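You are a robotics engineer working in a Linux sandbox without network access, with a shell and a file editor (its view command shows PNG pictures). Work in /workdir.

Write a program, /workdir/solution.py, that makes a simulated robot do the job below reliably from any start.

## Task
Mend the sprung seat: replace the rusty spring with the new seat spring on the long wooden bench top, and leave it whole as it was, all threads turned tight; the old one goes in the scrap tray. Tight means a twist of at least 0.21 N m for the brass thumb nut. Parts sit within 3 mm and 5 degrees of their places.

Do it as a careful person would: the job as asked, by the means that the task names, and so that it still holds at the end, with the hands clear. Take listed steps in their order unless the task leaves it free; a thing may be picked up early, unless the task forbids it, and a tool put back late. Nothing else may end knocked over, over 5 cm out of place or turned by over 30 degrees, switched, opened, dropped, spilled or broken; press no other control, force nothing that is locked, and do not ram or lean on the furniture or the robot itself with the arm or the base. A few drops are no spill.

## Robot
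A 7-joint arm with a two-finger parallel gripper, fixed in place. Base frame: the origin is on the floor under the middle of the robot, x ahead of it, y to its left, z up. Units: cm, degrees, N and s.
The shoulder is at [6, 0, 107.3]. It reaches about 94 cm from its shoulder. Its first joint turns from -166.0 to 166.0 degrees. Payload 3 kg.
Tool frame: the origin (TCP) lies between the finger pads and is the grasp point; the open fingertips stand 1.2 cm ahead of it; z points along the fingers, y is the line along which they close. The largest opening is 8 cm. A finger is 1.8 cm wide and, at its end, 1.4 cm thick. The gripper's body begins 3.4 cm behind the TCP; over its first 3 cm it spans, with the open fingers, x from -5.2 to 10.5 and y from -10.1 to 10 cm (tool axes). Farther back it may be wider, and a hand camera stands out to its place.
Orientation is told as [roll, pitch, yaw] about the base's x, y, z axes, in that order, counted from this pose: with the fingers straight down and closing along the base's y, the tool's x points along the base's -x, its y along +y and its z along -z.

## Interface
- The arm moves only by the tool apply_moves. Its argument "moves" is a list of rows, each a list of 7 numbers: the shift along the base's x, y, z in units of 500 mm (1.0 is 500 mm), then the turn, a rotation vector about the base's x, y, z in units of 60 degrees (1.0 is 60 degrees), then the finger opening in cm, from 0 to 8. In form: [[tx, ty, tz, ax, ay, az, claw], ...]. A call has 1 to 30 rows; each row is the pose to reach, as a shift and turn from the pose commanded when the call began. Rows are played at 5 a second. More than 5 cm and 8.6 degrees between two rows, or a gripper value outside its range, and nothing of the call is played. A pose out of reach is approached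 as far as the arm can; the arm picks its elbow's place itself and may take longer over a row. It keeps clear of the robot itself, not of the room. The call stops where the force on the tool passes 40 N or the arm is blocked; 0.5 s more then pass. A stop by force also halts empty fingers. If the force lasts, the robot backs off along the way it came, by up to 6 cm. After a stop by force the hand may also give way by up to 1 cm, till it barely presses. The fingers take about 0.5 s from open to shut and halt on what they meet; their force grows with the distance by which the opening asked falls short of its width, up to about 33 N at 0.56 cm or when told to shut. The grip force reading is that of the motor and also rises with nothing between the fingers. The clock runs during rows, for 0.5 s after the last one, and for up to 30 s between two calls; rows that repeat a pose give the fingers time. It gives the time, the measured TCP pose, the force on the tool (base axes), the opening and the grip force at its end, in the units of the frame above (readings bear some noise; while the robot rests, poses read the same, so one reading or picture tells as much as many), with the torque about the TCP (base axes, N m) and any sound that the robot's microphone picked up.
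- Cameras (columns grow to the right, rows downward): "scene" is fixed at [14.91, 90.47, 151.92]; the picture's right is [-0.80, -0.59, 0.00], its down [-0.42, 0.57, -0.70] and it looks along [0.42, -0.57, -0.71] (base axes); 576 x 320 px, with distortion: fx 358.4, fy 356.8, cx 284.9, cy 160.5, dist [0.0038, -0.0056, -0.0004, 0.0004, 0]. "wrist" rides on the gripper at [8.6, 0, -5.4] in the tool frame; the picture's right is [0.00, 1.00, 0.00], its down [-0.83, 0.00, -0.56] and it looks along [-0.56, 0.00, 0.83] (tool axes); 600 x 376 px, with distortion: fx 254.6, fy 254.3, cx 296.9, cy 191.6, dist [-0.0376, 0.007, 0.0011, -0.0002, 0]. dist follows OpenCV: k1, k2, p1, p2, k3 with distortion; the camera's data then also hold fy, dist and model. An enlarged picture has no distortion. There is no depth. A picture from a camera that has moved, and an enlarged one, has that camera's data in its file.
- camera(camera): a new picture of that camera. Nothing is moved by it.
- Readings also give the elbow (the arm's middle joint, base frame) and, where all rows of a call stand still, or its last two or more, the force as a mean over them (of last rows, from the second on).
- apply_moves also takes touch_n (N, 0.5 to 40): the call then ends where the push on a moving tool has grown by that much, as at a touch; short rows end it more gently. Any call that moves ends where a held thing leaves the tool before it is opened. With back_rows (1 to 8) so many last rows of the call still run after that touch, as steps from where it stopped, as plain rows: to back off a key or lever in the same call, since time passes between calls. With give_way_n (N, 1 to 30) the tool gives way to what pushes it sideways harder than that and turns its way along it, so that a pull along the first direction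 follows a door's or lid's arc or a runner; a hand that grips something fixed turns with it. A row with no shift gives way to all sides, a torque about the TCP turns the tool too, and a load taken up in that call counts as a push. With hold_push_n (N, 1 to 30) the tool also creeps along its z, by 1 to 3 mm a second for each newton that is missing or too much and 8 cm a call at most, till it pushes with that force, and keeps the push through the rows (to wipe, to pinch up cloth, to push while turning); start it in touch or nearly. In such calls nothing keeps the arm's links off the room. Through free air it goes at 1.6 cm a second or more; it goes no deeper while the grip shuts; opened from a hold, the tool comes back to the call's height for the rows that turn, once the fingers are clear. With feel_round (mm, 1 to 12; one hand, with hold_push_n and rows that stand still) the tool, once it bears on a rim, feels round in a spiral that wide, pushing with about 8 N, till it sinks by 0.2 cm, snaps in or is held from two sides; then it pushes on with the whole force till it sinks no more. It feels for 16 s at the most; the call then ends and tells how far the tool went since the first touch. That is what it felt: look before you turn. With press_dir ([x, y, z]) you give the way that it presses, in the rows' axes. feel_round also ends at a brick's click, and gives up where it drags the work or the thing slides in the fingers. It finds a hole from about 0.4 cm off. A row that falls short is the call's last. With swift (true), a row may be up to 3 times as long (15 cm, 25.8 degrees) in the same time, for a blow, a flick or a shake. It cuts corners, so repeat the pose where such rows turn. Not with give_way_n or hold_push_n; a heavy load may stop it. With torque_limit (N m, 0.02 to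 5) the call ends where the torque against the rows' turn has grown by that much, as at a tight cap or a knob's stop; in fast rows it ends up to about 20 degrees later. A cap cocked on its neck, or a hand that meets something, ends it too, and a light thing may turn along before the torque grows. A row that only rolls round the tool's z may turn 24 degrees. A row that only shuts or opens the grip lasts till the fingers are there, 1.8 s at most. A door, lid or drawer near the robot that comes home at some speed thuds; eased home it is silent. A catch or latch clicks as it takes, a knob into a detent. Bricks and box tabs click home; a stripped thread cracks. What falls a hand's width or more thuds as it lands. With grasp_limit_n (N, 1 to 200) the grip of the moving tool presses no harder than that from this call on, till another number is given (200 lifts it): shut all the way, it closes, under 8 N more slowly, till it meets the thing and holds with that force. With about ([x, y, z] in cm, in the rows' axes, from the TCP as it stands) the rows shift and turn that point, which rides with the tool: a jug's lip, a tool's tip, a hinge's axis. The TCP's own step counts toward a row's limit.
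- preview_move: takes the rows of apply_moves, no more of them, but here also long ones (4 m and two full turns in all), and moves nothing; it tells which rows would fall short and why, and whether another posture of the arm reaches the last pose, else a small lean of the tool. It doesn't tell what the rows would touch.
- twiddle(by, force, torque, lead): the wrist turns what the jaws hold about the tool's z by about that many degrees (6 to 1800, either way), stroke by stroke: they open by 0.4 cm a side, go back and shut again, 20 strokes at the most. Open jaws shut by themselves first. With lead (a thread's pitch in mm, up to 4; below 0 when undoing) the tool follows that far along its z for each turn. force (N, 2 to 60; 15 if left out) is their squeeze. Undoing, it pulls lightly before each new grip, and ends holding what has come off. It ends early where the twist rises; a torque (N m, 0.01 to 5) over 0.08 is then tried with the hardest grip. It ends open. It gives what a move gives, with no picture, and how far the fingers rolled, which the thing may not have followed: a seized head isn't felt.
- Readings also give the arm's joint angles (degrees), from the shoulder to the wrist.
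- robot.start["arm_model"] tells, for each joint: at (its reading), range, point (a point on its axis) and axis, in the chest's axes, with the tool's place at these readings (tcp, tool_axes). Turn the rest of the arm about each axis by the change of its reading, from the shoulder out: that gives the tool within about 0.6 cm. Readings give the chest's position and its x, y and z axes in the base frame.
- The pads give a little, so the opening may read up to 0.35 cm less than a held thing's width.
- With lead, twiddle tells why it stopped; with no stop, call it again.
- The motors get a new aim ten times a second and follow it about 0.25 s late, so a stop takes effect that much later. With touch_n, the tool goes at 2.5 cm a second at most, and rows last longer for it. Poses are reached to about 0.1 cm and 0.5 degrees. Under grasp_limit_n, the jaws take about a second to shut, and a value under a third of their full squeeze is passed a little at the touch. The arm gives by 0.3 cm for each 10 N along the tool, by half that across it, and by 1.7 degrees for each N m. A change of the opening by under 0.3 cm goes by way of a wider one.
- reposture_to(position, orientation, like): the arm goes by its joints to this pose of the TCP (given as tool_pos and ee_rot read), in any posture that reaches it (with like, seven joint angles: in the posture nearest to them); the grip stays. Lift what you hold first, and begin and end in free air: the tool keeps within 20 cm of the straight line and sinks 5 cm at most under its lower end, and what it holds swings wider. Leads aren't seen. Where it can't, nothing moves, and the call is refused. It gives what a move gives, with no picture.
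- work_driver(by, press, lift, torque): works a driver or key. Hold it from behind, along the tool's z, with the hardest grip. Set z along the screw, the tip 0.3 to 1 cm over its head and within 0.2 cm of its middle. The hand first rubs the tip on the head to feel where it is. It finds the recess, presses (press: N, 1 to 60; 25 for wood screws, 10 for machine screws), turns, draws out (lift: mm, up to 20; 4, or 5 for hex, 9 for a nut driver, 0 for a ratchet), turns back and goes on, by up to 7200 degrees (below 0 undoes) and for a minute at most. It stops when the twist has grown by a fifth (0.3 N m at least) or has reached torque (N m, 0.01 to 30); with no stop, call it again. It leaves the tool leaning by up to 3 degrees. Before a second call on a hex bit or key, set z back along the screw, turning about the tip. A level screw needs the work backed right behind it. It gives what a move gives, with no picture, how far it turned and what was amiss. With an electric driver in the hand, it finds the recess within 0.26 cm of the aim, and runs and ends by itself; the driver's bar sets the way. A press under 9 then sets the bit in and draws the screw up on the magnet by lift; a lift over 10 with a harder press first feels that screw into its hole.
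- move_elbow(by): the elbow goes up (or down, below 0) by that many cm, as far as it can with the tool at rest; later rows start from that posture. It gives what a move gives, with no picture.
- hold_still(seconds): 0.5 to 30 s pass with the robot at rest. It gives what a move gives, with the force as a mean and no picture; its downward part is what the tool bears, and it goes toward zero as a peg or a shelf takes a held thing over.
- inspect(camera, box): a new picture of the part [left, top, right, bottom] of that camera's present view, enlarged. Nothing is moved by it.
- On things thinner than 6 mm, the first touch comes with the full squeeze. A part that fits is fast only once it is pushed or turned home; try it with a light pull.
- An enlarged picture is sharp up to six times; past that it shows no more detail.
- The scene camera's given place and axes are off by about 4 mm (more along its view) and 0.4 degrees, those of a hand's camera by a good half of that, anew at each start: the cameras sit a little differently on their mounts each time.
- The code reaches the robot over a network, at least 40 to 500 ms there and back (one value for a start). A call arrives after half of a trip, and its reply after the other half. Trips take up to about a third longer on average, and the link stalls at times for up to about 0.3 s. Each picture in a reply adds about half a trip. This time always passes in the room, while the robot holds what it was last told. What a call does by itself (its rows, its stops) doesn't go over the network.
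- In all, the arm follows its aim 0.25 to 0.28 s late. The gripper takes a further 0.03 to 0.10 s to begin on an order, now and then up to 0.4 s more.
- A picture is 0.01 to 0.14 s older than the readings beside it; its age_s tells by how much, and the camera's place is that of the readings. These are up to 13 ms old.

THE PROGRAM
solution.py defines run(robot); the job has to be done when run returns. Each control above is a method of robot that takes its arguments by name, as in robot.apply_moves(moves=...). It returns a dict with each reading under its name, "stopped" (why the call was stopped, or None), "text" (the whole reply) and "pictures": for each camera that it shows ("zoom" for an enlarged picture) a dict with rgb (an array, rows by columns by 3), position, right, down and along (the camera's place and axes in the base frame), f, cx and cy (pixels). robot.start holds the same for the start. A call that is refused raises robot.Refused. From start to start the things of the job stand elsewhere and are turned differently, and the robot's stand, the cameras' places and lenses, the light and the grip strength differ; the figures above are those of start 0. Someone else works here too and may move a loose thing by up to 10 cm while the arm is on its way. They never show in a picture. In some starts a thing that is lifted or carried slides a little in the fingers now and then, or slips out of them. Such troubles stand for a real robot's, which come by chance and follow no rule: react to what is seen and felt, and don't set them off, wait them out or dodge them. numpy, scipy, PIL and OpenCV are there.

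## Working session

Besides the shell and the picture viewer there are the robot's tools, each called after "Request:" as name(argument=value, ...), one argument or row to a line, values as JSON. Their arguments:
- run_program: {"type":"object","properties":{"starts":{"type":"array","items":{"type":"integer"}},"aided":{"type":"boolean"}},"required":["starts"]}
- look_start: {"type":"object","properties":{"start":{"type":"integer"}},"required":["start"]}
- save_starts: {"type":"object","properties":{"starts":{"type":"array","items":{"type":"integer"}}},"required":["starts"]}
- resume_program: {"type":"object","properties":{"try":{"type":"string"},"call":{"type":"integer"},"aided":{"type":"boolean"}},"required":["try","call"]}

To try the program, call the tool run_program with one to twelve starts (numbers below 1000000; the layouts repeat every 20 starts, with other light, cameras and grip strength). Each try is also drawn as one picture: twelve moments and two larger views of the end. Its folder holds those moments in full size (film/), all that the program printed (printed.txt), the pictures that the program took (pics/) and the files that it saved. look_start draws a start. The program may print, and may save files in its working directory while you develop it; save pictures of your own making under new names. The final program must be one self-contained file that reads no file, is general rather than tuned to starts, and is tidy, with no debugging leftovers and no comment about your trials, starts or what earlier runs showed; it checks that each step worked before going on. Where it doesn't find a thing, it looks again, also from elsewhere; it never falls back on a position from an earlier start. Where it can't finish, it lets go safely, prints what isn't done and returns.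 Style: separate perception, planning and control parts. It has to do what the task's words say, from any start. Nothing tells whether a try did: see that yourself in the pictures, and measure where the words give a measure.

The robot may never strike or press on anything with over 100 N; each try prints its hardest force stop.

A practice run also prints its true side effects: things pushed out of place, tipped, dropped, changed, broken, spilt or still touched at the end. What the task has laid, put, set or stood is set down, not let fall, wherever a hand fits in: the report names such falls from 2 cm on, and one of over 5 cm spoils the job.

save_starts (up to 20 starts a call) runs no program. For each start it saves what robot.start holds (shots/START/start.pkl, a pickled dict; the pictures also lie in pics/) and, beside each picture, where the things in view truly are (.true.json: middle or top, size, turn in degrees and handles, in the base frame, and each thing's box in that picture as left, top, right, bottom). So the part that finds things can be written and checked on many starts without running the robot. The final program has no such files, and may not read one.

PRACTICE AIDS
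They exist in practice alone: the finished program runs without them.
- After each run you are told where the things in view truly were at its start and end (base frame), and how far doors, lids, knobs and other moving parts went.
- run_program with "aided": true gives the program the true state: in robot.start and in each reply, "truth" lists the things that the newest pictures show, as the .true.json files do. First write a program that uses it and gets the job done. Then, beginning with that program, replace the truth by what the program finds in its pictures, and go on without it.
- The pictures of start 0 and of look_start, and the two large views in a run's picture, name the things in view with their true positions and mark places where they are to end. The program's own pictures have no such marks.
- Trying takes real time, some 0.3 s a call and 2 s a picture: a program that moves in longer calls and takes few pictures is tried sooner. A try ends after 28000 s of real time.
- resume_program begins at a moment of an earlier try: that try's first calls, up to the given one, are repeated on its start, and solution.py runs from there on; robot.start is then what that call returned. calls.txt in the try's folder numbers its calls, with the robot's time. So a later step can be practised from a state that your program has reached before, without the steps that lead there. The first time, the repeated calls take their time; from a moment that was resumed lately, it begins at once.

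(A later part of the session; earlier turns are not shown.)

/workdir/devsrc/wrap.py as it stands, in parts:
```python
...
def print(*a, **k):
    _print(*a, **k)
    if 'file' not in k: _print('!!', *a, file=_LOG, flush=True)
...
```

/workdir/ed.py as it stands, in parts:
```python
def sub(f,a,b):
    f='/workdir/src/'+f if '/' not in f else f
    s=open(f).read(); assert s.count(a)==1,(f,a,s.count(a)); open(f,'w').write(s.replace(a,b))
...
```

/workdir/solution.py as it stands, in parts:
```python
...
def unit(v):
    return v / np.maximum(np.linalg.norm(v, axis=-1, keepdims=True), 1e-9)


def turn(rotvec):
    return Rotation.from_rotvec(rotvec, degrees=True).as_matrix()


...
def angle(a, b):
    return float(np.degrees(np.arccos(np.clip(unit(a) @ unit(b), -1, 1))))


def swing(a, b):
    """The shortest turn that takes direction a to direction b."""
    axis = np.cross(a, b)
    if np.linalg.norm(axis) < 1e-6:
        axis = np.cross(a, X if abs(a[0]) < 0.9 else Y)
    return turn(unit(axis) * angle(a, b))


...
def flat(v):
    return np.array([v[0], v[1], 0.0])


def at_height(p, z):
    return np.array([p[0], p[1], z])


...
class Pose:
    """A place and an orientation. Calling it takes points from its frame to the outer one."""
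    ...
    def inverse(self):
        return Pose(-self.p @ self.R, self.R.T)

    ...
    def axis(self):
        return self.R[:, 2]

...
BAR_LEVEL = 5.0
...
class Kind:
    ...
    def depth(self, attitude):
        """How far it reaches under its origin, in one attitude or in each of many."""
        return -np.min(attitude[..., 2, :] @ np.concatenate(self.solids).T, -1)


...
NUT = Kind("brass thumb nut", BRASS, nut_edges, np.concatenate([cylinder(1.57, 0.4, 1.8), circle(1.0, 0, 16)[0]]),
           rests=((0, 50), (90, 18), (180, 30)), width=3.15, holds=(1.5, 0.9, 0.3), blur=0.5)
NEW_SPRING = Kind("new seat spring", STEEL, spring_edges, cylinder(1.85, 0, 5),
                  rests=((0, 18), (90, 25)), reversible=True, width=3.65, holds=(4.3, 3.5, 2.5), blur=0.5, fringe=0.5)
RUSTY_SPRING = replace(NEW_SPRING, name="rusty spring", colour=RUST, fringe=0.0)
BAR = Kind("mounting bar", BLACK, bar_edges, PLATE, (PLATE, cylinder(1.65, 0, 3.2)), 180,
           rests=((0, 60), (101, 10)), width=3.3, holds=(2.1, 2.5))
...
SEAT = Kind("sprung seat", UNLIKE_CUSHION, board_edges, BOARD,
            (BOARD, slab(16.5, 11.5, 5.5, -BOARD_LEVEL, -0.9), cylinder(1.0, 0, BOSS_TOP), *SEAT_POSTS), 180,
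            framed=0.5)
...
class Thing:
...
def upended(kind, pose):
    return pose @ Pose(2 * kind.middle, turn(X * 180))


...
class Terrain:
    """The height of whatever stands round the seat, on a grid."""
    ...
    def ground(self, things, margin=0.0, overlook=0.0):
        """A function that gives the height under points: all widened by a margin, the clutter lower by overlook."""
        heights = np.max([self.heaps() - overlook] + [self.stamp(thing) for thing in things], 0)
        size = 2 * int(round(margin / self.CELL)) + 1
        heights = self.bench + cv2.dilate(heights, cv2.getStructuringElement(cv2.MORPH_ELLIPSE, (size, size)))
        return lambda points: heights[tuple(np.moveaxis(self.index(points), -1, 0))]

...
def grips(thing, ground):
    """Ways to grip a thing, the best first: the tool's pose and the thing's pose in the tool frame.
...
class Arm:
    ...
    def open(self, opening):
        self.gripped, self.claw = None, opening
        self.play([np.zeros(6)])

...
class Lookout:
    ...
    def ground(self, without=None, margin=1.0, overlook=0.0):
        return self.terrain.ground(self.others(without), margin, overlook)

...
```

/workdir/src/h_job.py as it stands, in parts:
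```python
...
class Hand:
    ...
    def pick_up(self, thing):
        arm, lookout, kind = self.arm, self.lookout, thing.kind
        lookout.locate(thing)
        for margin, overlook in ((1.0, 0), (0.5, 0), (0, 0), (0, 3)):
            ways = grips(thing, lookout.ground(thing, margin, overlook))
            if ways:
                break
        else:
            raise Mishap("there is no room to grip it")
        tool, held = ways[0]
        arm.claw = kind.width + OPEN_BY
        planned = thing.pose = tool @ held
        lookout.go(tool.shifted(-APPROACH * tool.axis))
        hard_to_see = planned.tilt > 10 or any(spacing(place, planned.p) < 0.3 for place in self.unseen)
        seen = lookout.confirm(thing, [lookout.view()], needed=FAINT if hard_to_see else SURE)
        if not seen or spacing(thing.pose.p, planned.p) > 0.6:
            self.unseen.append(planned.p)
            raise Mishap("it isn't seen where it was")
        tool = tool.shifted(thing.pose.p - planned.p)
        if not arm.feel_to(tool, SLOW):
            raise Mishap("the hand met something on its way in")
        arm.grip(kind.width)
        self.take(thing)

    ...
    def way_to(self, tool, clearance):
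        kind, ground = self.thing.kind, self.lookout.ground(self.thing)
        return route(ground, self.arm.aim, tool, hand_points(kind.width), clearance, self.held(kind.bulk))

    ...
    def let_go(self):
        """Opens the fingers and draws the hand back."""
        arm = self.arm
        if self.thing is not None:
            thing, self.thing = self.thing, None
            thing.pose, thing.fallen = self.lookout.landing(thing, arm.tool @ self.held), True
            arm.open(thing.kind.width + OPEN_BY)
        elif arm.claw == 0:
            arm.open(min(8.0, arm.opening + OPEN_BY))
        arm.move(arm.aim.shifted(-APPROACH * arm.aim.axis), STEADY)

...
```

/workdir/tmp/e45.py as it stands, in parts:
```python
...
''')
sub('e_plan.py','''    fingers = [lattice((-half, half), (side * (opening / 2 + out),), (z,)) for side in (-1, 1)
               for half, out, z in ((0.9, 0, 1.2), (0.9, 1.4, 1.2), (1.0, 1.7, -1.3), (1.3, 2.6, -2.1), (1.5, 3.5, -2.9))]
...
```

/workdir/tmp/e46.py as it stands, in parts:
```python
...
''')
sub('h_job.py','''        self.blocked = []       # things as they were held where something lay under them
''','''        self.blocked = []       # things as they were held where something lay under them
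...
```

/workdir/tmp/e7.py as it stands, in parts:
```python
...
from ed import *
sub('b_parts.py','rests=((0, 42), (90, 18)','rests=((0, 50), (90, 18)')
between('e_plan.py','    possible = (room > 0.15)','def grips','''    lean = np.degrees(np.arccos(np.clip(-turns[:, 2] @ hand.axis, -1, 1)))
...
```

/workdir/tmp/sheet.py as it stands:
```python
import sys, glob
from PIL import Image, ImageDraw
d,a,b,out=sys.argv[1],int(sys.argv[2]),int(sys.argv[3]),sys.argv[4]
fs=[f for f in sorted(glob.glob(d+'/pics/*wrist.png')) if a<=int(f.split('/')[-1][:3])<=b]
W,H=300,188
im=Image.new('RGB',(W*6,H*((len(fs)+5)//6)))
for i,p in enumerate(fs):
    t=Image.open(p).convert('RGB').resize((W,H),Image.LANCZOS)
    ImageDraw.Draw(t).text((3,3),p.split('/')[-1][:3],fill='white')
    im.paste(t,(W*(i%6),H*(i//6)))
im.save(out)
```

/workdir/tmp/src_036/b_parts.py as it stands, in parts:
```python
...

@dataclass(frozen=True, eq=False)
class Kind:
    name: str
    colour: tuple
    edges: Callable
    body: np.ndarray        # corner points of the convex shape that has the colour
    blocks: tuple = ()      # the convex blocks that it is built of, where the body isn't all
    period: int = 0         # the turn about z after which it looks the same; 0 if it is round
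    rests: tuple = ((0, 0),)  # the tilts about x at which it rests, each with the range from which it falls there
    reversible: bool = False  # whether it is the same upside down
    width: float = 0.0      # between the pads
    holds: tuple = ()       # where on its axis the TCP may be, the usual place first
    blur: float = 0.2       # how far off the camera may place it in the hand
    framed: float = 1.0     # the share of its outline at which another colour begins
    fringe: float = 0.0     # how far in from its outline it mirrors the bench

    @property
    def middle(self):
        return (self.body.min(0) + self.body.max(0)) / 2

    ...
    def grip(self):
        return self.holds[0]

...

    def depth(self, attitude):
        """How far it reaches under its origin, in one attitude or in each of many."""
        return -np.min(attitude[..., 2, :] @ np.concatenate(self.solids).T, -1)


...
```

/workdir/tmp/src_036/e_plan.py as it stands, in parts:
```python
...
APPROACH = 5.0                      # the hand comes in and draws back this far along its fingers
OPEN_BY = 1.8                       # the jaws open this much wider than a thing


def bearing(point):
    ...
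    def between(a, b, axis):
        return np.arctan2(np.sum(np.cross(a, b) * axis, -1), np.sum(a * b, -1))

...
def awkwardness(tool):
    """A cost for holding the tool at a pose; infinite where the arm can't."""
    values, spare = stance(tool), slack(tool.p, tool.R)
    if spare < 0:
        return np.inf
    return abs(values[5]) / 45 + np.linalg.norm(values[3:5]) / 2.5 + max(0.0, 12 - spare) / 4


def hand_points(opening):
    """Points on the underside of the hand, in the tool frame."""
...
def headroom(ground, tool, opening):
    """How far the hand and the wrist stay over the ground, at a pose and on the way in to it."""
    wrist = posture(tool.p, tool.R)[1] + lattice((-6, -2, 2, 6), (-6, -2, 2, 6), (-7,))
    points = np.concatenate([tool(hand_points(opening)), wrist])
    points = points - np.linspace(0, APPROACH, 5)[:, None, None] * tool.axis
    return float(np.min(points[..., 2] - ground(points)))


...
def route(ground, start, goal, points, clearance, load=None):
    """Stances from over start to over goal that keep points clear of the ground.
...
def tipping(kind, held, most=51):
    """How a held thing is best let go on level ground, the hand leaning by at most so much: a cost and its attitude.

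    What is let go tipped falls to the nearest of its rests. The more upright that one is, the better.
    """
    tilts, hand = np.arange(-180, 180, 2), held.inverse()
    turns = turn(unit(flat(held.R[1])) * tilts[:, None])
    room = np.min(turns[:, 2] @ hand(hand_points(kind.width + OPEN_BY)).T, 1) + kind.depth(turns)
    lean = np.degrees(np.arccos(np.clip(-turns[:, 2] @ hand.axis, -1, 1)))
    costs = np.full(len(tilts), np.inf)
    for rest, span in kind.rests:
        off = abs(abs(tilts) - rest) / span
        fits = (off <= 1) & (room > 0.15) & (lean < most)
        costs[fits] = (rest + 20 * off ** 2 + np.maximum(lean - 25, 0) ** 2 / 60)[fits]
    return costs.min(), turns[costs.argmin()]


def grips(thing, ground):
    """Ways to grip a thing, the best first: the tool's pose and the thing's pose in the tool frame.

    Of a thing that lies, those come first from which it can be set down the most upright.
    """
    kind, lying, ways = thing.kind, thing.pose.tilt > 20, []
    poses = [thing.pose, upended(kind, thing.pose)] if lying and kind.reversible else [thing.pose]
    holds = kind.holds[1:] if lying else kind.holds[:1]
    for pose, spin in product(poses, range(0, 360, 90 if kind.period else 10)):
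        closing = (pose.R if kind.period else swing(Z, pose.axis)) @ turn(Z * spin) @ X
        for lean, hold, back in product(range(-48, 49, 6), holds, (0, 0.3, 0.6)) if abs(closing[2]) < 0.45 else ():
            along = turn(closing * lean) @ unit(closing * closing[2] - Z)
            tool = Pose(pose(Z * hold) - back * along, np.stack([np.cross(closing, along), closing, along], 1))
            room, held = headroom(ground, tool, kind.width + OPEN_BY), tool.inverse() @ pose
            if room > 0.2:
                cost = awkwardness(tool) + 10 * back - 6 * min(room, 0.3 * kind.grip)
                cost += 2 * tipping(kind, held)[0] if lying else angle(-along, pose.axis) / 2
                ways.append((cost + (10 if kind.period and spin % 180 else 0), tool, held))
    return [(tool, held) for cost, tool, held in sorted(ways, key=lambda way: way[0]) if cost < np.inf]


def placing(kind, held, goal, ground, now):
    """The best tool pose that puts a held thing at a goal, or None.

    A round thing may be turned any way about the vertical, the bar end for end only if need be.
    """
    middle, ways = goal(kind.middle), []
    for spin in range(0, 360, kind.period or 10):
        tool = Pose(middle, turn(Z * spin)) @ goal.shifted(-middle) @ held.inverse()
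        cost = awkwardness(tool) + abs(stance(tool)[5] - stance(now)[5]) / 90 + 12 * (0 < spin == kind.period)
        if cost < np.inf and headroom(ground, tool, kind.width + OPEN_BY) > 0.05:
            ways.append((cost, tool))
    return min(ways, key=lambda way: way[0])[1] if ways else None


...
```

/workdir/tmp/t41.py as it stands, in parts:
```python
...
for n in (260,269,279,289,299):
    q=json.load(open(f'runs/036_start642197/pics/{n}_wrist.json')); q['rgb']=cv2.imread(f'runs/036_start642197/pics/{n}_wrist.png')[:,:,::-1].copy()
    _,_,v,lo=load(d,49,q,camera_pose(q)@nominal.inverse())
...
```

Request:
run_program(
  starts=[642197,700117,700237,700350,700476,700580,700601,700722,700843,700964,701085,701106],
)

```text
start 642197: the program ran to its end; ended at 1049 s after 505 calls; force stops 0; side effects: none; picture: runs/038_start642197/film.png
truly, at the start (base frame, cm): sprung seat middle [64.3, 39.1, 80.4], turned -102.0 degrees; seat spring middle [66.0, 47.5, 82.1], turned -102.0 degrees; seat spring middle [65.1, 65.1, 76.5], turned -145.0 degrees; seat spring middle [62.6, 30.8, 82.1], turned -102.0 degrees; mounting bar middle [64.3, 39.1, 86.2], turned -102.0 degrees; brass thumb nut middle [66.0, 47.5, 86.0], turned -102.0 degrees; brass thumb nut middle [62.6, 30.8, 86.0], turned -102.0 degrees; rusty spring middle [64.3, 39.1, 82.1], turned -102.0 degrees; scrap tray top [51.0, 11.2, 74.4], turned -79.0 degrees; tension spring middle [44.7, 46.5, 74.9], turned -103.0 degrees
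truly, at the end (base frame, cm): sprung seat middle [64.3, 39.1, 80.4], turned -102.0 degrees; seat spring middle [66.0, 47.4, 82.1], turned -101.0 degrees; seat spring middle [64.3, 39.2, 82.1], turned -15.0 degrees; seat spring middle [62.6, 30.8, 82.1], turned -101.0 degrees; mounting bar middle [64.4, 39.2, 86.2], turned -102.0 degrees; brass thumb nut middle [66.0, 47.4, 86.0], turned -4.0 degrees; brass thumb nut middle [62.6, 30.8, 86.0], turned -43.0 degrees; rusty spring middle [50.9, 11.1, 76.9], turned -119.0 degrees; scrap tray top [51.0, 11.2, 74.4], turned -79.0 degrees; tension spring middle [44.7, 46.5, 74.9], turned -103.0 degrees; scrap tray middle [51.0, 11.2, 75.2], turned -79.0 degrees; leaflet middle [92.6, 48.4, 87.3], turned -89.0 degrees
fit the new spring: it isn't seen where it was
fit the new spring: it can't be put on from this grip
The seat is mended.

start 700117: the program ran to its end; ended at 909 s after 473 calls; force stops 0; side effects: none; picture: runs/038_start700117/film.png
truly, at the start (base frame, cm): sprung seat middle [64.3, 39.1, 80.4], turned -102.0 degrees; seat spring middle [66.1, 47.4, 82.1], turned -102.0 degrees; seat spring middle [65.1, 65.1, 76.5], turned -145.0 degrees; seat spring middle [62.6, 30.8, 82.1], turned -102.0 degrees; mounting bar middle [64.3, 39.1, 86.2], turned -102.0 degrees; brass thumb nut middle [66.1, 47.4, 86.0], turned -102.0 degrees; brass thumb nut middle [62.6, 30.8, 86.0], turned -102.0 degrees; rusty spring middle [64.3, 39.1, 82.1], turned -102.0 degrees; scrap tray top [51.0, 11.1, 74.4], turned -79.0 degrees; tension spring middle [44.7, 46.5, 74.9], turned -103.0 degrees
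truly, at the end (base frame, cm): sprung seat middle [64.3, 39.1, 80.4], turned -102.0 degrees; seat spring middle [66.0, 47.4, 82.1], turned -102.0 degrees; seat spring middle [64.3, 39.1, 82.1], turned 108.0 degrees; seat spring middle [62.6, 30.8, 82.1], turned -102.0 degrees; mounting bar middle [64.3, 39.1, 86.2], turned -102.0 degrees; brass thumb nut middle [66.1, 47.4, 86.0], turned -35.0 degrees; brass thumb nut middle [62.6, 30.8, 86.0], turned -52.0 degrees; rusty spring middle [51.0, 11.1, 76.9], turned -119.0 degrees; scrap tray top [51.0, 11.1, 74.4], turned -79.0 degrees; tension spring middle [44.7, 46.5, 74.9], turned -103.0 degrees; scrap tray middle [51.0, 11.1, 75.2], turned -79.0 degrees; leaflet middle [92.6, 48.4, 87.3], turned -89.0 degrees
fit the new spring: it can't be put on from this grip
The seat is mended.

start 700237: the program ran to its end; ended at 1021 s after 540 calls; force stops 0; side effects: none; picture: runs/038_start700237/film.png
truly, at the start (base frame, cm): sprung seat middle [64.3, 39.1, 80.4], turned -102.0 degrees; seat spring middle [66.1, 47.4, 82.1], turned -102.0 degrees; seat spring middle [65.1, 65.1, 76.5], turned -145.0 degrees; seat spring middle [62.6, 30.8, 82.1], turned -102.0 degrees; mounting bar middle [64.3, 39.1, 86.2], turned -102.0 degrees; brass thumb nut middle [66.1, 47.4, 86.0], turned -102.0 degrees; brass thumb nut middle [62.6, 30.8, 86.0], turned -102.0 degrees; rusty spring middle [64.3, 39.1, 82.1], turned -102.0 degrees; scrap tray top [51.0, 11.1, 74.4], turned -79.0 degrees; tension spring middle [44.7, 46.5, 74.9], turned -103.0 degrees
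truly, at the end (base frame, cm): sprung seat middle [64.3, 39.1, 80.4], turned -101.0 degrees; seat spring middle [66.0, 47.4, 82.1], turned -101.0 degrees; seat spring middle [64.3, 39.2, 82.1], turned 53.0 degrees; seat spring middle [62.6, 30.8, 82.1], turned -101.0 degrees; mounting bar middle [64.2, 39.0, 86.2], turned -102.0 degrees; brass thumb nut middle [66.0, 47.4, 86.0], turned -46.0 degrees; brass thumb nut middle [62.6, 30.8, 86.0], turned -29.0 degrees; rusty spring middle [50.9, 11.1, 76.9], turned -119.0 degrees; scrap tray top [51.0, 11.1, 74.4], turned -79.0 degrees; tension spring middle [44.7, 46.5, 74.9], turned -103.0 degrees; scrap tray middle [51.0, 11.1, 75.2], turned -79.0 degrees; leaflet middle [92.6, 48.4, 87.3], turned -89.0 degrees
fit the new spring: it can't be put on from this grip
screw the second nut on: it slipped out of the fingers
screw the second nut on: it slipped out of the fingers
The seat is mended.

start 700350: the program ran to its end; ended at 935 s after 452 calls; force stops 0; side effects: none; picture: runs/038_start700350/film.png
truly, at the start (base frame, cm): sprung seat middle [57.5, 44.6, 80.4], turned -95.0 degrees; seat spring middle [58.2, 53.1, 82.1], turned -95.0 degrees; seat spring middle [53.1, 69.8, 76.5], turned 59.0 degrees; seat spring middle [56.7, 36.1, 82.1], turned -95.0 degrees; mounting bar middle [57.5, 44.6, 86.2], turned -95.0 degrees; brass thumb nut middle [58.2, 53.1, 86.0], turned -95.0 degrees; brass thumb nut middle [56.7, 36.1, 86.0], turned -95.0 degrees; rusty spring middle [57.5, 44.6, 82.1], turned -95.0 degrees; scrap tray top [62.8, 15.6, 74.4], turned -101.0 degrees; large bobbin middle [52.7, -8.5, 76.1], turned -90.0 degrees; scrap tray middle [62.8, 15.6, 75.2],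 turned -101.0 degrees; tension nut middle [58.5, -8.5, 75.6], turned -90.0 degrees; bobbin case middle [52.7, -15.3, 76.2], turned -90.0 degrees; parts block middle [59.7, -11.8, 74.8], turned -90.0 degrees; bay cover plate middle [65.9, -9.3, 75.5], turned -90.0 degrees; reel collar middle [66.3, -16.0, 75.4], turned -90.0 degrees
truly, at the end (base frame, cm): sprung seat middle [57.4, 44.6, 80.4], turned -95.0 degrees; seat spring middle [58.2, 53.0, 82.1], turned -95.0 degrees; seat spring middle [57.5, 44.6, 82.1], turned 24.0 degrees; seat spring middle [56.7, 36.1, 82.1], turned -95.0 degrees; mounting bar middle [57.4, 44.6, 86.2], turned -95.0 degrees; brass thumb nut middle [58.2, 53.0, 86.0], turned -42.0 degrees; brass thumb nut middle [56.7, 36.1, 86.0], turned -38.0 degrees; rusty spring middle [62.8, 15.5, 76.9], turned -121.0 degrees; scrap tray top [62.8, 15.6, 74.4], turned -101.0 degrees; tension spring middle [39.7, 51.5, 74.9], turned -103.0 degrees; scrap tray middle [62.8, 15.6, 75.2], turned -101.0 degrees; leaflet middle [84.7, 53.4, 87.3], turned -95.0 degrees
The seat is mended.

start 700476: the program ran to its end; ended at 550 s after 279 calls; force stops 0; side effects: none; picture: runs/038_start700476/film.png
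truly, at the start (base frame, cm): sprung seat middle [60.3, 34.8, 80.4], turned -89.0 degrees; seat spring middle [60.1, 43.3, 82.1], turned -89.0 degrees; seat spring middle [57.0, 67.2, 76.5], turned 50.0 degrees; seat spring middle [60.5, 26.3, 82.1], turned -89.0 degrees; mounting bar middle [60.3, 34.8, 86.2], turned -89.0 degrees; brass thumb nut middle [60.1, 43.3, 86.0], turned -89.0 degrees; brass thumb nut middle [60.5, 26.3, 86.0], turned -89.0 degrees; rusty spring middle [60.3, 34.8, 82.1], turned -89.0 degrees; scrap tray top [53.8, 6.6, 74.4], turned -91.0 degrees; tension spring middle [39.7, 41.5, 74.9], turned -103.0 degrees; scrap tray middle [53.8, 6.6, 75.2], turned -91.0 degrees
truly, at the end (base frame, cm): sprung seat middle [60.2, 34.8, 80.4], turned -88.0 degrees; seat spring middle [60.0, 43.3, 82.1], turned -88.0 degrees; seat spring middle [57.0, 67.2, 76.5], turned 50.0 degrees; seat spring middle [60.4, 26.3, 82.1], turned -88.0 degrees; mounting bar middle [34.3, 48.8, 75.6], turned -114.0 degrees; brass thumb nut middle [38.2, 32.8, 74.9], turned -12.0 degrees; brass thumb nut middle [38.2, 24.8, 74.9], turned -6.0 degrees; rusty spring middle [57.4, 30.7, 81.5], turned -36.0 degrees; scrap tray top [53.8, 6.6, 74.4], turned -91.0 degrees; tension spring middle [39.7, 41.5, 74.9], turned -103.0 degrees; scrap tray middle [53.8, 6.6, 75.2], turned -91.0 degrees; leaflet middle [85.5, 46.6, 87.3], turned -92.0 degrees
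put the rusty spring in the scrap tray: it slipped out of the fingers
put the rusty spring in the scrap tray: it slipped out of the fingers
put the rusty spring in the scrap tray: there is no room to grip it
put the rusty spring in the scrap tray: there is no room to grip it
put the rusty spring in the scrap tray: there is no room to grip it
put the rusty spring in the scrap tray: there is no room to grip it
put the rusty spring in the scrap tray: there is no room to grip it
put the rusty spring in the scrap tray: there is no room to grip it
put the rusty spring in the scrap tray: there is no room to grip it
put the rusty spring in the scrap tray: there is no room to grip it
Stopped: it went wrong again and again. Not done: put the rusty spring in the scrap tray; fit the new spring; put the bar back; screw the first nut on; screw the second nut on; tighten the first nut; tighten the second nut; check the work.

start 700580: the program ran to its end; ended at 818 s after 433 calls; force stops 0; side effects: none; picture: runs/038_start700580/film.png
truly, at the start (base frame, cm): sprung seat middle [67.5, 40.2, 80.4], turned -96.0 degrees; seat spring middle [68.4, 48.6, 82.1], turned -96.0 degrees; seat spring middle [48.7, 66.4, 76.5], turned 142.0 degrees; seat spring middle [66.7, 31.7, 82.1], turned -96.0 degrees; mounting bar middle [67.5, 40.2, 86.2], turned -96.0 degrees; brass thumb nut middle [68.4, 48.6, 86.0], turned -96.0 degrees; brass thumb nut middle [66.7, 31.7, 86.0], turned -96.0 degrees; rusty spring middle [67.5, 40.2, 82.1], turned -96.0 degrees; scrap tray top [57.7, 11.8, 74.4], turned -57.0 degrees; scrap tray middle [57.7, 11.8, 75.2], turned -57.0 degrees; tension spring middle [44.7, 46.5, 74.9], turned -103.0 degrees
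truly, at the end (base frame, cm): sprung seat middle [67.6, 40.1, 80.4], turned -96.0 degrees; seat spring middle [68.4, 48.6, 82.1], turned -96.0 degrees; seat spring middle [67.6, 40.1, 82.1], turned 156.0 degrees; seat spring middle [66.7, 31.7, 82.1], turned -96.0 degrees; mounting bar middle [67.6, 40.2, 86.2], turned -96.0 degrees; brass thumb nut middle [68.4, 48.6, 86.0], turned -41.0 degrees; brass thumb nut middle [66.7, 31.7, 86.0], turned -39.0 degrees; rusty spring middle [57.6, 11.7, 76.9], turned -127.0 degrees; scrap tray top [57.7, 11.8, 74.4], turned -57.0 degrees; tension spring middle [44.7, 46.5, 74.9], turned -103.0 degrees; scrap tray middle [57.7, 11.8, 75.2], turned -57.0 degrees; leaflet middle [92.3, 39.1, 87.3], turned -90.0 degrees
The seat is mended.

start 700601: the program ran to its end; ended at 842 s after 405 calls; force stops 0; side effects: none; picture: runs/038_start700601/film.png
truly, at the start (base frame, cm): sprung seat middle [60.4, 9.4, 80.4], turned -86.0 degrees; seat spring middle [59.8, 17.9, 82.1], turned -86.0 degrees; seat spring middle [72.8, 35.8, 76.5], turned 115.0 degrees; seat spring middle [61.0, 1.0, 82.1], turned -86.0 degrees; mounting bar middle [60.4, 9.4, 86.2], turned -86.0 degrees; brass thumb nut middle [59.8, 17.9, 86.0], turned -86.0 degrees; brass thumb nut middle [61.0, 1.0, 86.0], turned -86.0 degrees; rusty spring middle [60.4, 9.4, 82.1], turned -86.0 degrees; scrap tray top [64.7, -19.3, 74.4], turned -58.0 degrees; tension spring middle [44.7, 16.5, 74.9], turned -103.0 degrees
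truly, at the end (base frame, cm): sprung seat middle [60.4, 9.4, 80.4], turned -86.0 degrees; seat spring middle [59.8, 17.9, 82.1], turned -86.0 degrees; seat spring middle [60.4, 9.4, 82.1], turned 119.0 degrees; seat spring middle [60.9, 1.0, 82.1], turned -86.0 degrees; mounting bar middle [60.3, 9.4, 86.2], turned -86.0 degrees; brass thumb nut middle [59.8, 17.9, 86.0], turned -42.0 degrees; brass thumb nut middle [60.9, 0.9, 86.0], turned -35.0 degrees; rusty spring middle [64.6, -19.3, 76.9], turned -58.0 degrees; scrap tray top [64.7, -19.3, 74.4], turned -58.0 degrees; tension spring middle [44.7, 16.5, 74.9], turned -103.0 degrees; scrap tray middle [64.7, -19.3, 75.2], turned -58.0 degrees; leaflet middle [88.8, 5.5, 87.3], turned -95.0 degrees
The seat is mended.

start 700722: the program ran to its end; ended at 911 s after 426 calls; force stops 0; side effects: none; picture: runs/038_start700722/film.png
truly, at the start (base frame, cm): sprung seat middle [63.2, 11.1, 80.4], turned -93.0 degrees; seat spring middle [63.6, 19.6, 82.1], turned -93.0 degrees; seat spring middle [64.3, 36.3, 76.5], turned 111.0 degrees; seat spring middle [62.8, 2.6, 82.1], turned -93.0 degrees; mounting bar middle [63.2, 11.1, 86.2], turned -93.0 degrees; brass thumb nut middle [63.6, 19.6, 86.0], turned -93.0 degrees; brass thumb nut middle [62.8, 2.6, 86.0], turned -93.0 degrees; rusty spring middle [63.2, 11.1, 82.1], turned -93.0 degrees; scrap tray top [69.7, -20.3, 74.4], turned -95.0 degrees; tension spring middle [44.7, 16.5, 74.9], turned -103.0 degrees
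truly, at the end (base frame, cm): sprung seat middle [63.1, 11.1, 80.4], turned -92.0 degrees; seat spring middle [63.5, 19.6, 82.1], turned -92.0 degrees; seat spring middle [63.0, 11.1, 82.1], turned 109.0 degrees; seat spring middle [62.8, 2.6, 82.1], turned -92.0 degrees; mounting bar middle [63.2, 11.2, 86.2], turned -93.0 degrees; brass thumb nut middle [63.5, 19.6, 86.0], turned -38.0 degrees; brass thumb nut middle [62.8, 2.6, 86.0], turned -31.0 degrees; rusty spring middle [69.7, -20.2, 76.9], turned -116.0 degrees; scrap tray top [69.7, -20.3, 74.4], turned -95.0 degrees; tension spring middle [44.7, 16.5, 74.9], turned -103.0 degrees; leaflet middle [92.1, 7.2, 87.3], turned -90.0 degrees; scrap tray middle [69.7, -20.3, 75.2], turned -95.0 degrees
The seat is mended.

start 700843: the program ran to its end; ended at 831 s after 431 calls; force stops 0; side effects: none; picture: runs/038_start700843/film.png
truly, at the start (base frame, cm): sprung seat middle [59.5, 15.5, 80.4], turned -93.0 degrees; seat spring middle [59.9, 24.0, 82.1], turned -93.0 degrees; seat spring middle [50.6, 39.5, 76.5], turned 180.0 degrees; seat spring middle [59.1, 7.1, 82.1], turned -93.0 degrees; mounting bar middle [59.5, 15.5, 86.2], turned -93.0 degrees; brass thumb nut middle [59.9, 24.0, 86.0], turned -93.0 degrees; brass thumb nut middle [59.1, 7.1, 86.0], turned -93.0 degrees; rusty spring middle [59.5, 15.5, 82.1], turned -93.0 degrees; scrap tray top [55.3, -11.8, 74.4], turned -122.0 degrees; scrap tray middle [55.3, -11.8, 75.2], turned -122.0 degrees
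truly, at the end (base frame, cm): sprung seat middle [59.5, 15.5, 80.4], turned -93.0 degrees; seat spring middle [59.9, 24.0, 82.1], turned -93.0 degrees; seat spring middle [59.5, 15.5, 82.1], turned 177.0 degrees; seat spring middle [59.0, 7.1, 82.1], turned -93.0 degrees; mounting bar middle [59.5, 15.5, 86.2], turned -93.0 degrees; brass thumb nut middle [59.9, 24.0, 86.0], turned -44.0 degrees; brass thumb nut middle [59.0, 7.0, 86.0], turned -43.0 degrees; rusty spring middle [55.4, -12.0, 76.9], turned -122.0 degrees; scrap tray top [55.4, -11.9, 74.4], turned -122.0 degrees; tension spring middle [39.7, 21.5, 74.9], turned -103.0 degrees; scrap tray middle [55.4, -11.9, 75.2], turned -122.0 degrees; leaflet middle [87.5, 19.7, 87.3], turned -92.0 degrees
The seat is mended.

start 700964: the program ran to its end; ended at 837 s after 440 calls; force stops 0; side effects: none; picture: runs/038_start700964/film.png
truly, at the start (base frame, cm): sprung seat middle [57.4, 23.8, 80.4], turned -98.0 degrees; seat spring middle [58.6, 32.2, 82.1], turned -98.0 degrees; seat spring middle [58.4, 45.6, 76.5], turned -7.0 degrees; seat spring middle [56.2, 15.4, 82.1], turned -98.0 degrees; mounting bar middle [57.4, 23.8, 86.2], turned -98.0 degrees; brass thumb nut middle [58.6, 32.2, 86.0], turned -98.0 degrees; brass thumb nut middle [56.2, 15.4, 86.0], turned -98.0 degrees; rusty spring middle [57.4, 23.8, 82.1], turned -98.0 degrees; scrap tray top [65.5, -8.8, 74.4], turned -101.0 degrees; large bobbin middle [52.7, -33.5, 76.1], turned -90.0 degrees; tension nut middle [58.5, -33.5, 75.6], turned -90.0 degrees; bobbin case middle [52.7, -40.3, 76.2], turned -90.0 degrees; scrap tray middle [65.5, -8.8, 75.2], turned -101.0 degrees; parts block middle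 [59.7, -36.8, 74.8], turned -90.0 degrees; bay cover plate middle [65.9, -34.3, 75.5], turned -90.0 degrees
truly, at the end (base frame, cm): sprung seat middle [57.4, 23.8, 80.4], turned -98.0 degrees; seat spring middle [58.6, 32.2, 82.1], turned -98.0 degrees; seat spring middle [57.4, 23.8, 82.1], turned 35.0 degrees; seat spring middle [56.2, 15.4, 82.1], turned -98.0 degrees; mounting bar middle [57.4, 23.8, 86.2], turned -98.0 degrees; brass thumb nut middle [58.6, 32.2, 86.0], turned -41.0 degrees; brass thumb nut middle [56.2, 15.4, 86.0], turned -40.0 degrees; rusty spring middle [65.5, -8.8, 76.9], turned -110.0 degrees; scrap tray top [65.5, -8.8, 74.4], turned -101.0 degrees; tension spring middle [39.7, 26.5, 74.9], turned -103.0 degrees; leaflet middle [85.4, 17.8, 87.3], turned -86.0 degrees; scrap tray middle [65.5, -8.8, 75.2], turned -101.0 degrees
The seat is mended.

start 701085: the program ran to its end; ended at 888 s after 480 calls; force stops 0; side effects: none; picture: runs/038_start701085/film.png
truly, at the start (base frame, cm): sprung seat middle [60.6, 13.1, 80.4], turned -102.0 degrees; seat spring middle [62.4, 21.4, 82.1], turned -102.0 degrees; seat spring middle [65.8, 40.9, 76.5], turned 119.0 degrees; seat spring middle [58.8, 4.8, 82.1], turned -102.0 degrees; mounting bar middle [60.6, 13.1, 86.2], turned -102.0 degrees; brass thumb nut middle [62.4, 21.4, 86.0], turned -102.0 degrees; brass thumb nut middle [58.8, 4.8, 86.0], turned -102.0 degrees; rusty spring middle [60.6, 13.1, 82.1], turned -102.0 degrees; scrap tray top [65.0, -20.5, 74.4], turned -61.0 degrees; tension spring middle [39.7, 16.5, 74.9], turned -103.0 degrees
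truly, at the end (base frame, cm): sprung seat middle [60.6, 13.1, 80.4], turned -102.0 degrees; seat spring middle [62.4, 21.4, 82.1], turned -102.0 degrees; seat spring middle [60.7, 13.2, 82.1], turned 116.0 degrees; seat spring middle [58.8, 4.8, 82.1], turned -102.0 degrees; mounting bar middle [60.7, 13.1, 86.2], turned -102.0 degrees; brass thumb nut middle [62.4, 21.4, 86.0], turned -42.0 degrees; brass thumb nut middle [58.8, 4.8, 86.0], turned -57.0 degrees; rusty spring middle [64.9, -20.4, 76.9], turned -10.0 degrees; scrap tray top [65.0, -20.5, 74.4], turned -61.0 degrees; tension spring middle [39.7, 16.5, 74.9], turned -103.0 degrees; leaflet middle [87.4, 9.7, 87.3], turned -91.0 degrees; scrap tray middle [65.0, -20.5, 75.2], turned -61.0 degrees
put the rusty spring in the scrap tray: it slipped out of the fingers
put the rusty spring in the scrap tray: it can't be set in the tray from this grip
The seat is mended.

start 701106: the program ran to its end; ended at 816 s after 461 calls; force stops 0; side effects: none; picture: runs/038_start701106/film.png
truly, at the start (base frame, cm): sprung seat middle [61.1, 10.9, 80.4], turned -94.0 degrees; seat spring middle [61.6, 19.4, 82.1], turned -94.0 degrees; seat spring middle [62.2, 34.8, 76.5], turned 56.0 degrees; seat spring middle [60.5, 2.4, 82.1], turned -94.0 degrees; mounting bar middle [61.1, 10.9, 86.2], turned -94.0 degrees; brass thumb nut middle [61.6, 19.4, 86.0], turned -94.0 degrees; brass thumb nut middle [60.5, 2.4, 86.0], turned -94.0 degrees; rusty spring middle [61.1, 10.9, 82.1], turned -94.0 degrees; scrap tray top [51.6, -23.8, 74.4], turned -120.0 degrees; tension spring middle [44.7, 11.5, 74.9], turned -103.0 degrees
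truly, at the end (base frame, cm): sprung seat middle [61.0, 10.9, 80.4], turned -94.0 degrees; seat spring middle [61.6, 19.3, 82.1], turned -94.0 degrees; seat spring middle [61.0, 10.8, 82.1], turned 43.0 degrees; seat spring middle [60.5, 2.4, 82.1], turned -94.0 degrees; mounting bar middle [61.1, 11.0, 86.2], turned -94.0 degrees; brass thumb nut middle [61.6, 19.4, 86.0], turned -36.0 degrees; brass thumb nut middle [60.4, 2.4, 86.0], turned -40.0 degrees; rusty spring middle [51.7, -23.9, 76.9], turned -121.0 degrees; scrap tray top [51.7, -23.8, 74.4], turned -120.0 degrees; tension spring middle [44.7, 11.5, 74.9], turned -103.0 degrees; leaflet middle [88.8, 7.2, 87.3], turned -91.0 degrees; scrap tray middle [51.7, -23.8, 75.2], turned -120.0 degrees
The seat is mended.
```

```bash
cd /workdir; cp solution.py tmp/solution_038.py; rm -rf tmp/src_038; cp -r src tmp/src_038; ls runs/038_start700476/pics/*wrist.png | sed 's/.*pics.//; s/_wrist.png//' | tr '\n' ' '; python tmp/sheet.py runs/038_start700476 205 268 tmp/s1.png
```

```text
000 003 006 008 011 013 016 018 029 031 034 037 039 042 045 047 050 117 120 124 127 130 132 175 178 181 184 187 189 191 193 197 199 203 206 209 211 213 215 218 221 226 228 231 233 235 237 239 241 245 247 253 255 258 260 262 264 266 270 272 274 277 279 281 285 287 289 292 294 296 300 302 304 307 309 311 315 317 319 
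```

View /workdir/tmp/s1.png

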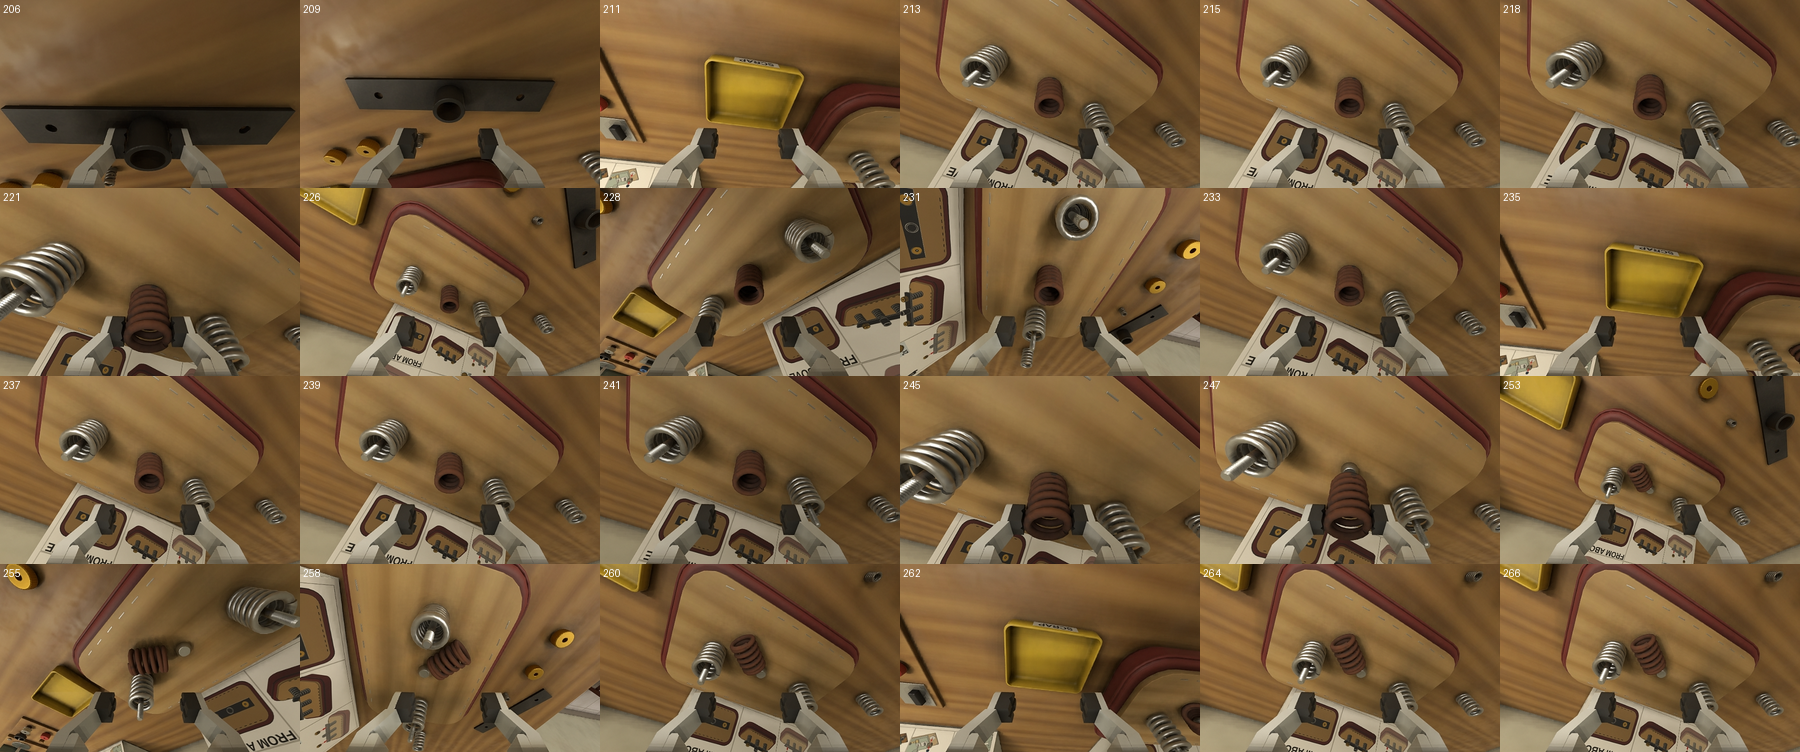

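```bash
cd /workdir; cat > tmp/t42.py <<'EOF'
import sys; sys.path.insert(0,'/workdir')
import numpy as np, time
from multiprocessing import Pool
from solution import *
SEATS=[((60.3,34.8),-89),((57.4,3.3),-91),((67.5,40.2),-96),((60.7,15.7),-94)]
def case(a):
    name,i=a; rng=np.random.default_rng(i)
    (x,y),yaw=SEATS[i%4]; seat=Thing(SEAT,Pose((x,y,79.6),turn(Z*yaw))); things=[seat]
    kind,tilt,bar,bench={'spring lying':(RUSTY_SPRING,90,0,0),'spring up':(RUSTY_SPRING,0,0,0),'spring lying bench':(RUSTY_SPRING,90,0,1),
        'nut up':(NUT,0,1,0),'nut side':(NUT,90,1,0),'nut down':(NUT,180,1,0),'nut up bench':(NUT,0,1,1),'nut side bench':(NUT,90,1,1)}[name]
    if bar: things+=[Thing(BAR,seat.pose@Pose(Z*BAR_LEVEL)),Thing(NEW_SPRING,seat.pose)]
    T=Terrain(seat.pose.p,74.0); g=T.ground(things[:1]+things[2:])
    while True:
        R=turn(Z*rng.uniform(0,360))@turn(X*tilt)
        m=seat.pose((rng.uniform(-14,14),rng.uniform(0,9),0)) if not bench else seat.pose((rng.uniform(-21,21),rng.uniform(0,16),-5.6))
        if (m-seat.pose.p)[0]>0 and not bench: m=2*seat.pose.p-m
        if bench and m[0]>x+8: continue
        if bench: m=at_height(2*seat.pose.p-m,74) if seat.pose.R[0,1]>0 else m
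        pose=Pose(m-flat(R@kind.middle)+Z*kind.depth(R),R)
        if np.all(np.abs(g(pose(np.concatenate([kind.body,(kind.body+kind.middle)/2,kind.middle+(kind.body-kind.middle)*(1,1,0)])))-m[2])<0.1): break
    ways=grips(Thing(kind,pose),T.ground(things,0))
    l=seat.pose.inverse()(m)
    return len(ways),round(abs(l[0]),1),round(abs(l[1]),1)
if __name__=='__main__':
    N=int(sys.argv[1])
    with Pool(2) as P:
        for name in sys.argv[2:]:
            t=time.time(); r=P.map(case,[(name,i) for i in range(N)])
            bad=[(float(a),float(b)) for n,a,b in r if not n]
            print(name,f'{len(bad)}/{N} without a grip',f'{time.time()-t:.0f}s',sorted(bad,key=lambda p:-p[1])[:10],flush=True)
EOF
timeout 570 python tmp/t42.py 120 'spring lying' 'spring up' 'spring lying bench' 'nut up' 'nut side' 'nut down' 'nut up bench' 'nut side bench'
```

```text
spring lying 20/120 without a grip 131s [(7.4, 5.8), (6.8, 5.3), (10.2, 5.0), (6.4, 4.9), (11.6, 4.7), (11.6, 4.1), (11.0, 4.0), (11.4, 3.9), (5.3, 3.8), (5.9, 3.7)]
spring up 0/120 without a grip 145s []
spring lying bench 54/120 without a grip 115s [(20.5, 10.1), (20.9, 9.9), (18.3, 9.2), (19.4, 8.5), (18.7, 8.3), (18.8, 8.1), (19.5, 7.8), (20.5, 7.5), (19.3, 7.1), (19.1, 7.0)]
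nut up 30/120 without a grip 85s [(1.1, 5.5), (0.3, 5.5), (0.0, 5.4), (0.2, 4.7), (1.9, 4.7), (1.8, 4.6), (0.6, 4.5), (2.5, 4.3), (0.8, 4.2), (4.3, 4.1)]
nut side 71/120 without a grip 47s [(7.4, 7.2), (3.9, 7.1), (0.8, 6.9), (0.1, 6.6), (7.0, 6.5), (0.3, 6.4), (3.9, 6.3), (9.8, 6.1), (0.6, 6.1), (7.6, 6.0)]
```

```bash
cd /workdir; cat > tmp/e47.py <<'EOF'
import sys; sys.path.insert(0,'/workdir')
from ed import *
sub('b_parts.py','''    width: float = 0.0      # between the pads
''','''    width: float = 0.0      # between the pads, across its axis
''')
sub('b_parts.py','''    def depth(self, attitude):
''','''    def width_in(self, held):
        """Its width between the pads, at a pose in the tool frame."""
        return np.ptp(self.body[:, 2]) if endwise(held) else self.width

    def depth(self, attitude):
''')
sub('b_parts.py','''@dataclass(frozen=True, eq=False)
class Kind:
''','''def endwise(held):
    """Whether a thing, at a pose in the tool frame, is held by its ends."""
    return abs(held.axis[1]) > 0.7


@dataclass(frozen=True, eq=False)
class Kind:
''')
sub('e_plan.py','''    turns = turn(unit(flat(held.R[1])) * tilts[:, None])
    room = np.min(turns[:, 2] @ hand(hand_points(kind.width + OPEN_BY)).T, 1) + kind.depth(turns)
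''','''    turns = turn(unit(flat(held.R[0 if endwise(held) else 1])) * tilts[:, None])
    room = np.min(turns[:, 2] @ hand(hand_points(kind.width_in(held) + OPEN_BY)).T, 1) + kind.depth(turns)
''')
between('e_plan.py','def grips(thing, ground):','def placing(','''def pinches(thing):
    """The lines along which the jaws may close on a thing: its pose, a place, a direction and a cost for each.

    A round thing that lies may also be taken by its ends, for which the hand needs room the other way.
    """
    kind, lying, lines = thing.kind, thing.pose.tilt > 20, []
    poses = [thing.pose, upended(kind, thing.pose)] if lying and kind.reversible else [thing.pose]
    holds = kind.holds[1:] if lying else kind.holds[:1]
    for pose, spin, hold in product(poses, range(0, 360, 90 if kind.period else 10), holds):
        closing = (pose.R if kind.period else swing(Z, pose.axis)) @ turn(Z * spin) @ X
        lines.append((pose, pose(Z * hold), closing, 10 if kind.period and spin % 180 else 0))
    if lying and not kind.period:
        lines += [(thing.pose, thing.middle + Z * END_GRIP_RISE, way * thing.pose.axis, 10) for way in (-1, 1)]
    return [line for line in lines if abs(line[2][2]) < 0.45]


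def grips(thing, ground):
    """Ways to grip a thing, the best first: the tool's pose and the thing's pose in the tool frame.

    Of a thing that lies, those come first from which it can be set down the most upright.
    """
    kind, ways = thing.kind, []
    for (pose, place, closing, cost), lean, back in product(pinches(thing), range(-48, 49, 6), (0, 0.3, 0.6)):
        along = turn(closing * lean) @ unit(closing * closing[2] - Z)
        tool = Pose(place - back * along, np.stack([np.cross(closing, along), closing, along], 1))
        held = tool.inverse() @ pose
        room = headroom(ground, tool, kind.width_in(held) + OPEN_BY)
        if room > 0.2:
            cost += awkwardness(tool) + 10 * back - 6 * min(room, 0.3 * kind.grip)
            cost += 2 * tipping(kind, held)[0] if thing.pose.tilt > 20 else angle(-along, pose.axis) / 2
            ways.append((cost, tool, held))
    return [(tool, held) for cost, tool, held in sorted(ways, key=lambda way: way[0]) if cost < np.inf]


''')
sub('e_plan.py','''OPEN_BY = 1.8                       # the jaws open this much wider than a thing
''','''OPEN_BY = 1.8                       # the jaws open this much wider than a thing
END_GRIP_RISE = 0.5                 # a thing is taken by its ends this far over its bore
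''')
sub('e_plan.py','''        if cost < np.inf and headroom(ground, tool, kind.width + OPEN_BY) > 0.05:''','''        if cost < np.inf and headroom(ground, tool, kind.width_in(held) + OPEN_BY) > 0.05:''')
sub('h_job.py','''        arm.claw = kind.width + OPEN_BY
        planned''','''        arm.claw = kind.width_in(held) + OPEN_BY
        planned''')
sub('h_job.py','''        arm.grip(kind.width)
''','''        arm.grip(kind.width_in(held))
''')
sub('h_job.py','''        return route(ground, self.arm.aim, tool, hand_points(kind.width), clearance, self.held(kind.bulk))''',
'''        return route(ground, self.arm.aim, tool, hand_points(self.arm.claw or self.arm.opening), clearance, self.held(kind.bulk))''') if 0 else None
sub('h_job.py','''        return route(ground, self.arm.aim, tool, hand_points(kind.width), clearance, self.held(kind.bulk))''',
'''        return route(ground, self.arm.aim, tool, hand_points(self.arm.opening), clearance, self.held(kind.bulk))''')
sub('h_job.py','''            arm.open(thing.kind.width + OPEN_BY)''','''            arm.open(thing.kind.width_in(self.held) + OPEN_BY)''')
EOF
python tmp/e47.py && ./build.sh final && awk 'length>120{print FILENAME": "FNR}' solution.py; OMP_NUM_THREADS=1 timeout 570 python tmp/t42.py 120 'spring lying' 'spring lying bench' 'nut side'; cat devsrc/scen2.py
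```

```text
1711 solution.py
spring lying 0/120 without a grip 112s []
spring lying bench 17/120 without a grip 107s [(20.5, 10.1), (20.9, 9.9), (18.7, 8.3), (20.5, 7.5), (19.3, 7.1), (18.8, 6.7), (20.4, 6.4), (19.6, 5.7), (20.2, 5.7), (20.9, 5.6)]
nut side 59/120 without a grip 51s [(0.8, 6.9), (3.9, 6.3), (9.1, 5.5), (1.1, 5.5), (0.3, 5.5), (6.0, 5.4), (0.0, 5.4), (9.6, 5.4), (3.9, 5.3), (2.7, 5.2)]


# ---- practice scenario: the whole job, with parts let go in mid-carry ----
_real_carry = Hand.carry
def _carry(self, tool):
    step = _S['step']
    if step not in _S['drops']:
        return _real_carry(self, tool)
    _S['drops'].remove(step)
    arm, kind = self.arm, self.thing.kind
    arm.feel_to(tool_pose(self.way_to(tool, CLEARANCE)[0]), SLOW, TUG)
    path = self.way_to(tool, CLEARANCE)
    g = self.lookout.terrain.ground(self.lookout.others(self.thing), 0.0)
    foot = kind.bulk[kind.bulk[:, 2] == 0]
    rough = np.array([np.ptp(g((tool_pose(v) @ self.held)(foot))) > 0.6 for v in path])
    rough[:2] = False
    i = _S['rng'].choice(np.flatnonzero(rough)) if rough.any() and _S['rng'].random() < .8 else _S['rng'].integers(2, 40)
    _log('DROP', kind.name, 'rough share', rough.mean().round(2), 'at', i)
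    arm.follow(path[:i], STEADY, touch_n=BRUSH)
    way = unit(path[i][:3] - path[i - 1][:3])
    arm.gripped = None; arm.claw = kind.width + 0.4
    arm.play([np.append(way * 0.4 * k, [0, 0, 0]) for k in (1, 2, 3)])
    raise Mishap('(practice) let go')
Hand.carry = _carry
_whole = _run
def _scenario(robot):
    _S['rng'] = np.random.default_rng(int(robot.start['pictures']['wrist']['rgb'].astype(np.int64).sum()))
    names = [name for name, _ in Job(robot).steps()][1:9]
    _S['drops'] = list(_S['rng'].choice(names, 3, replace=False))
    _whole(robot)
_run = _scenario
```

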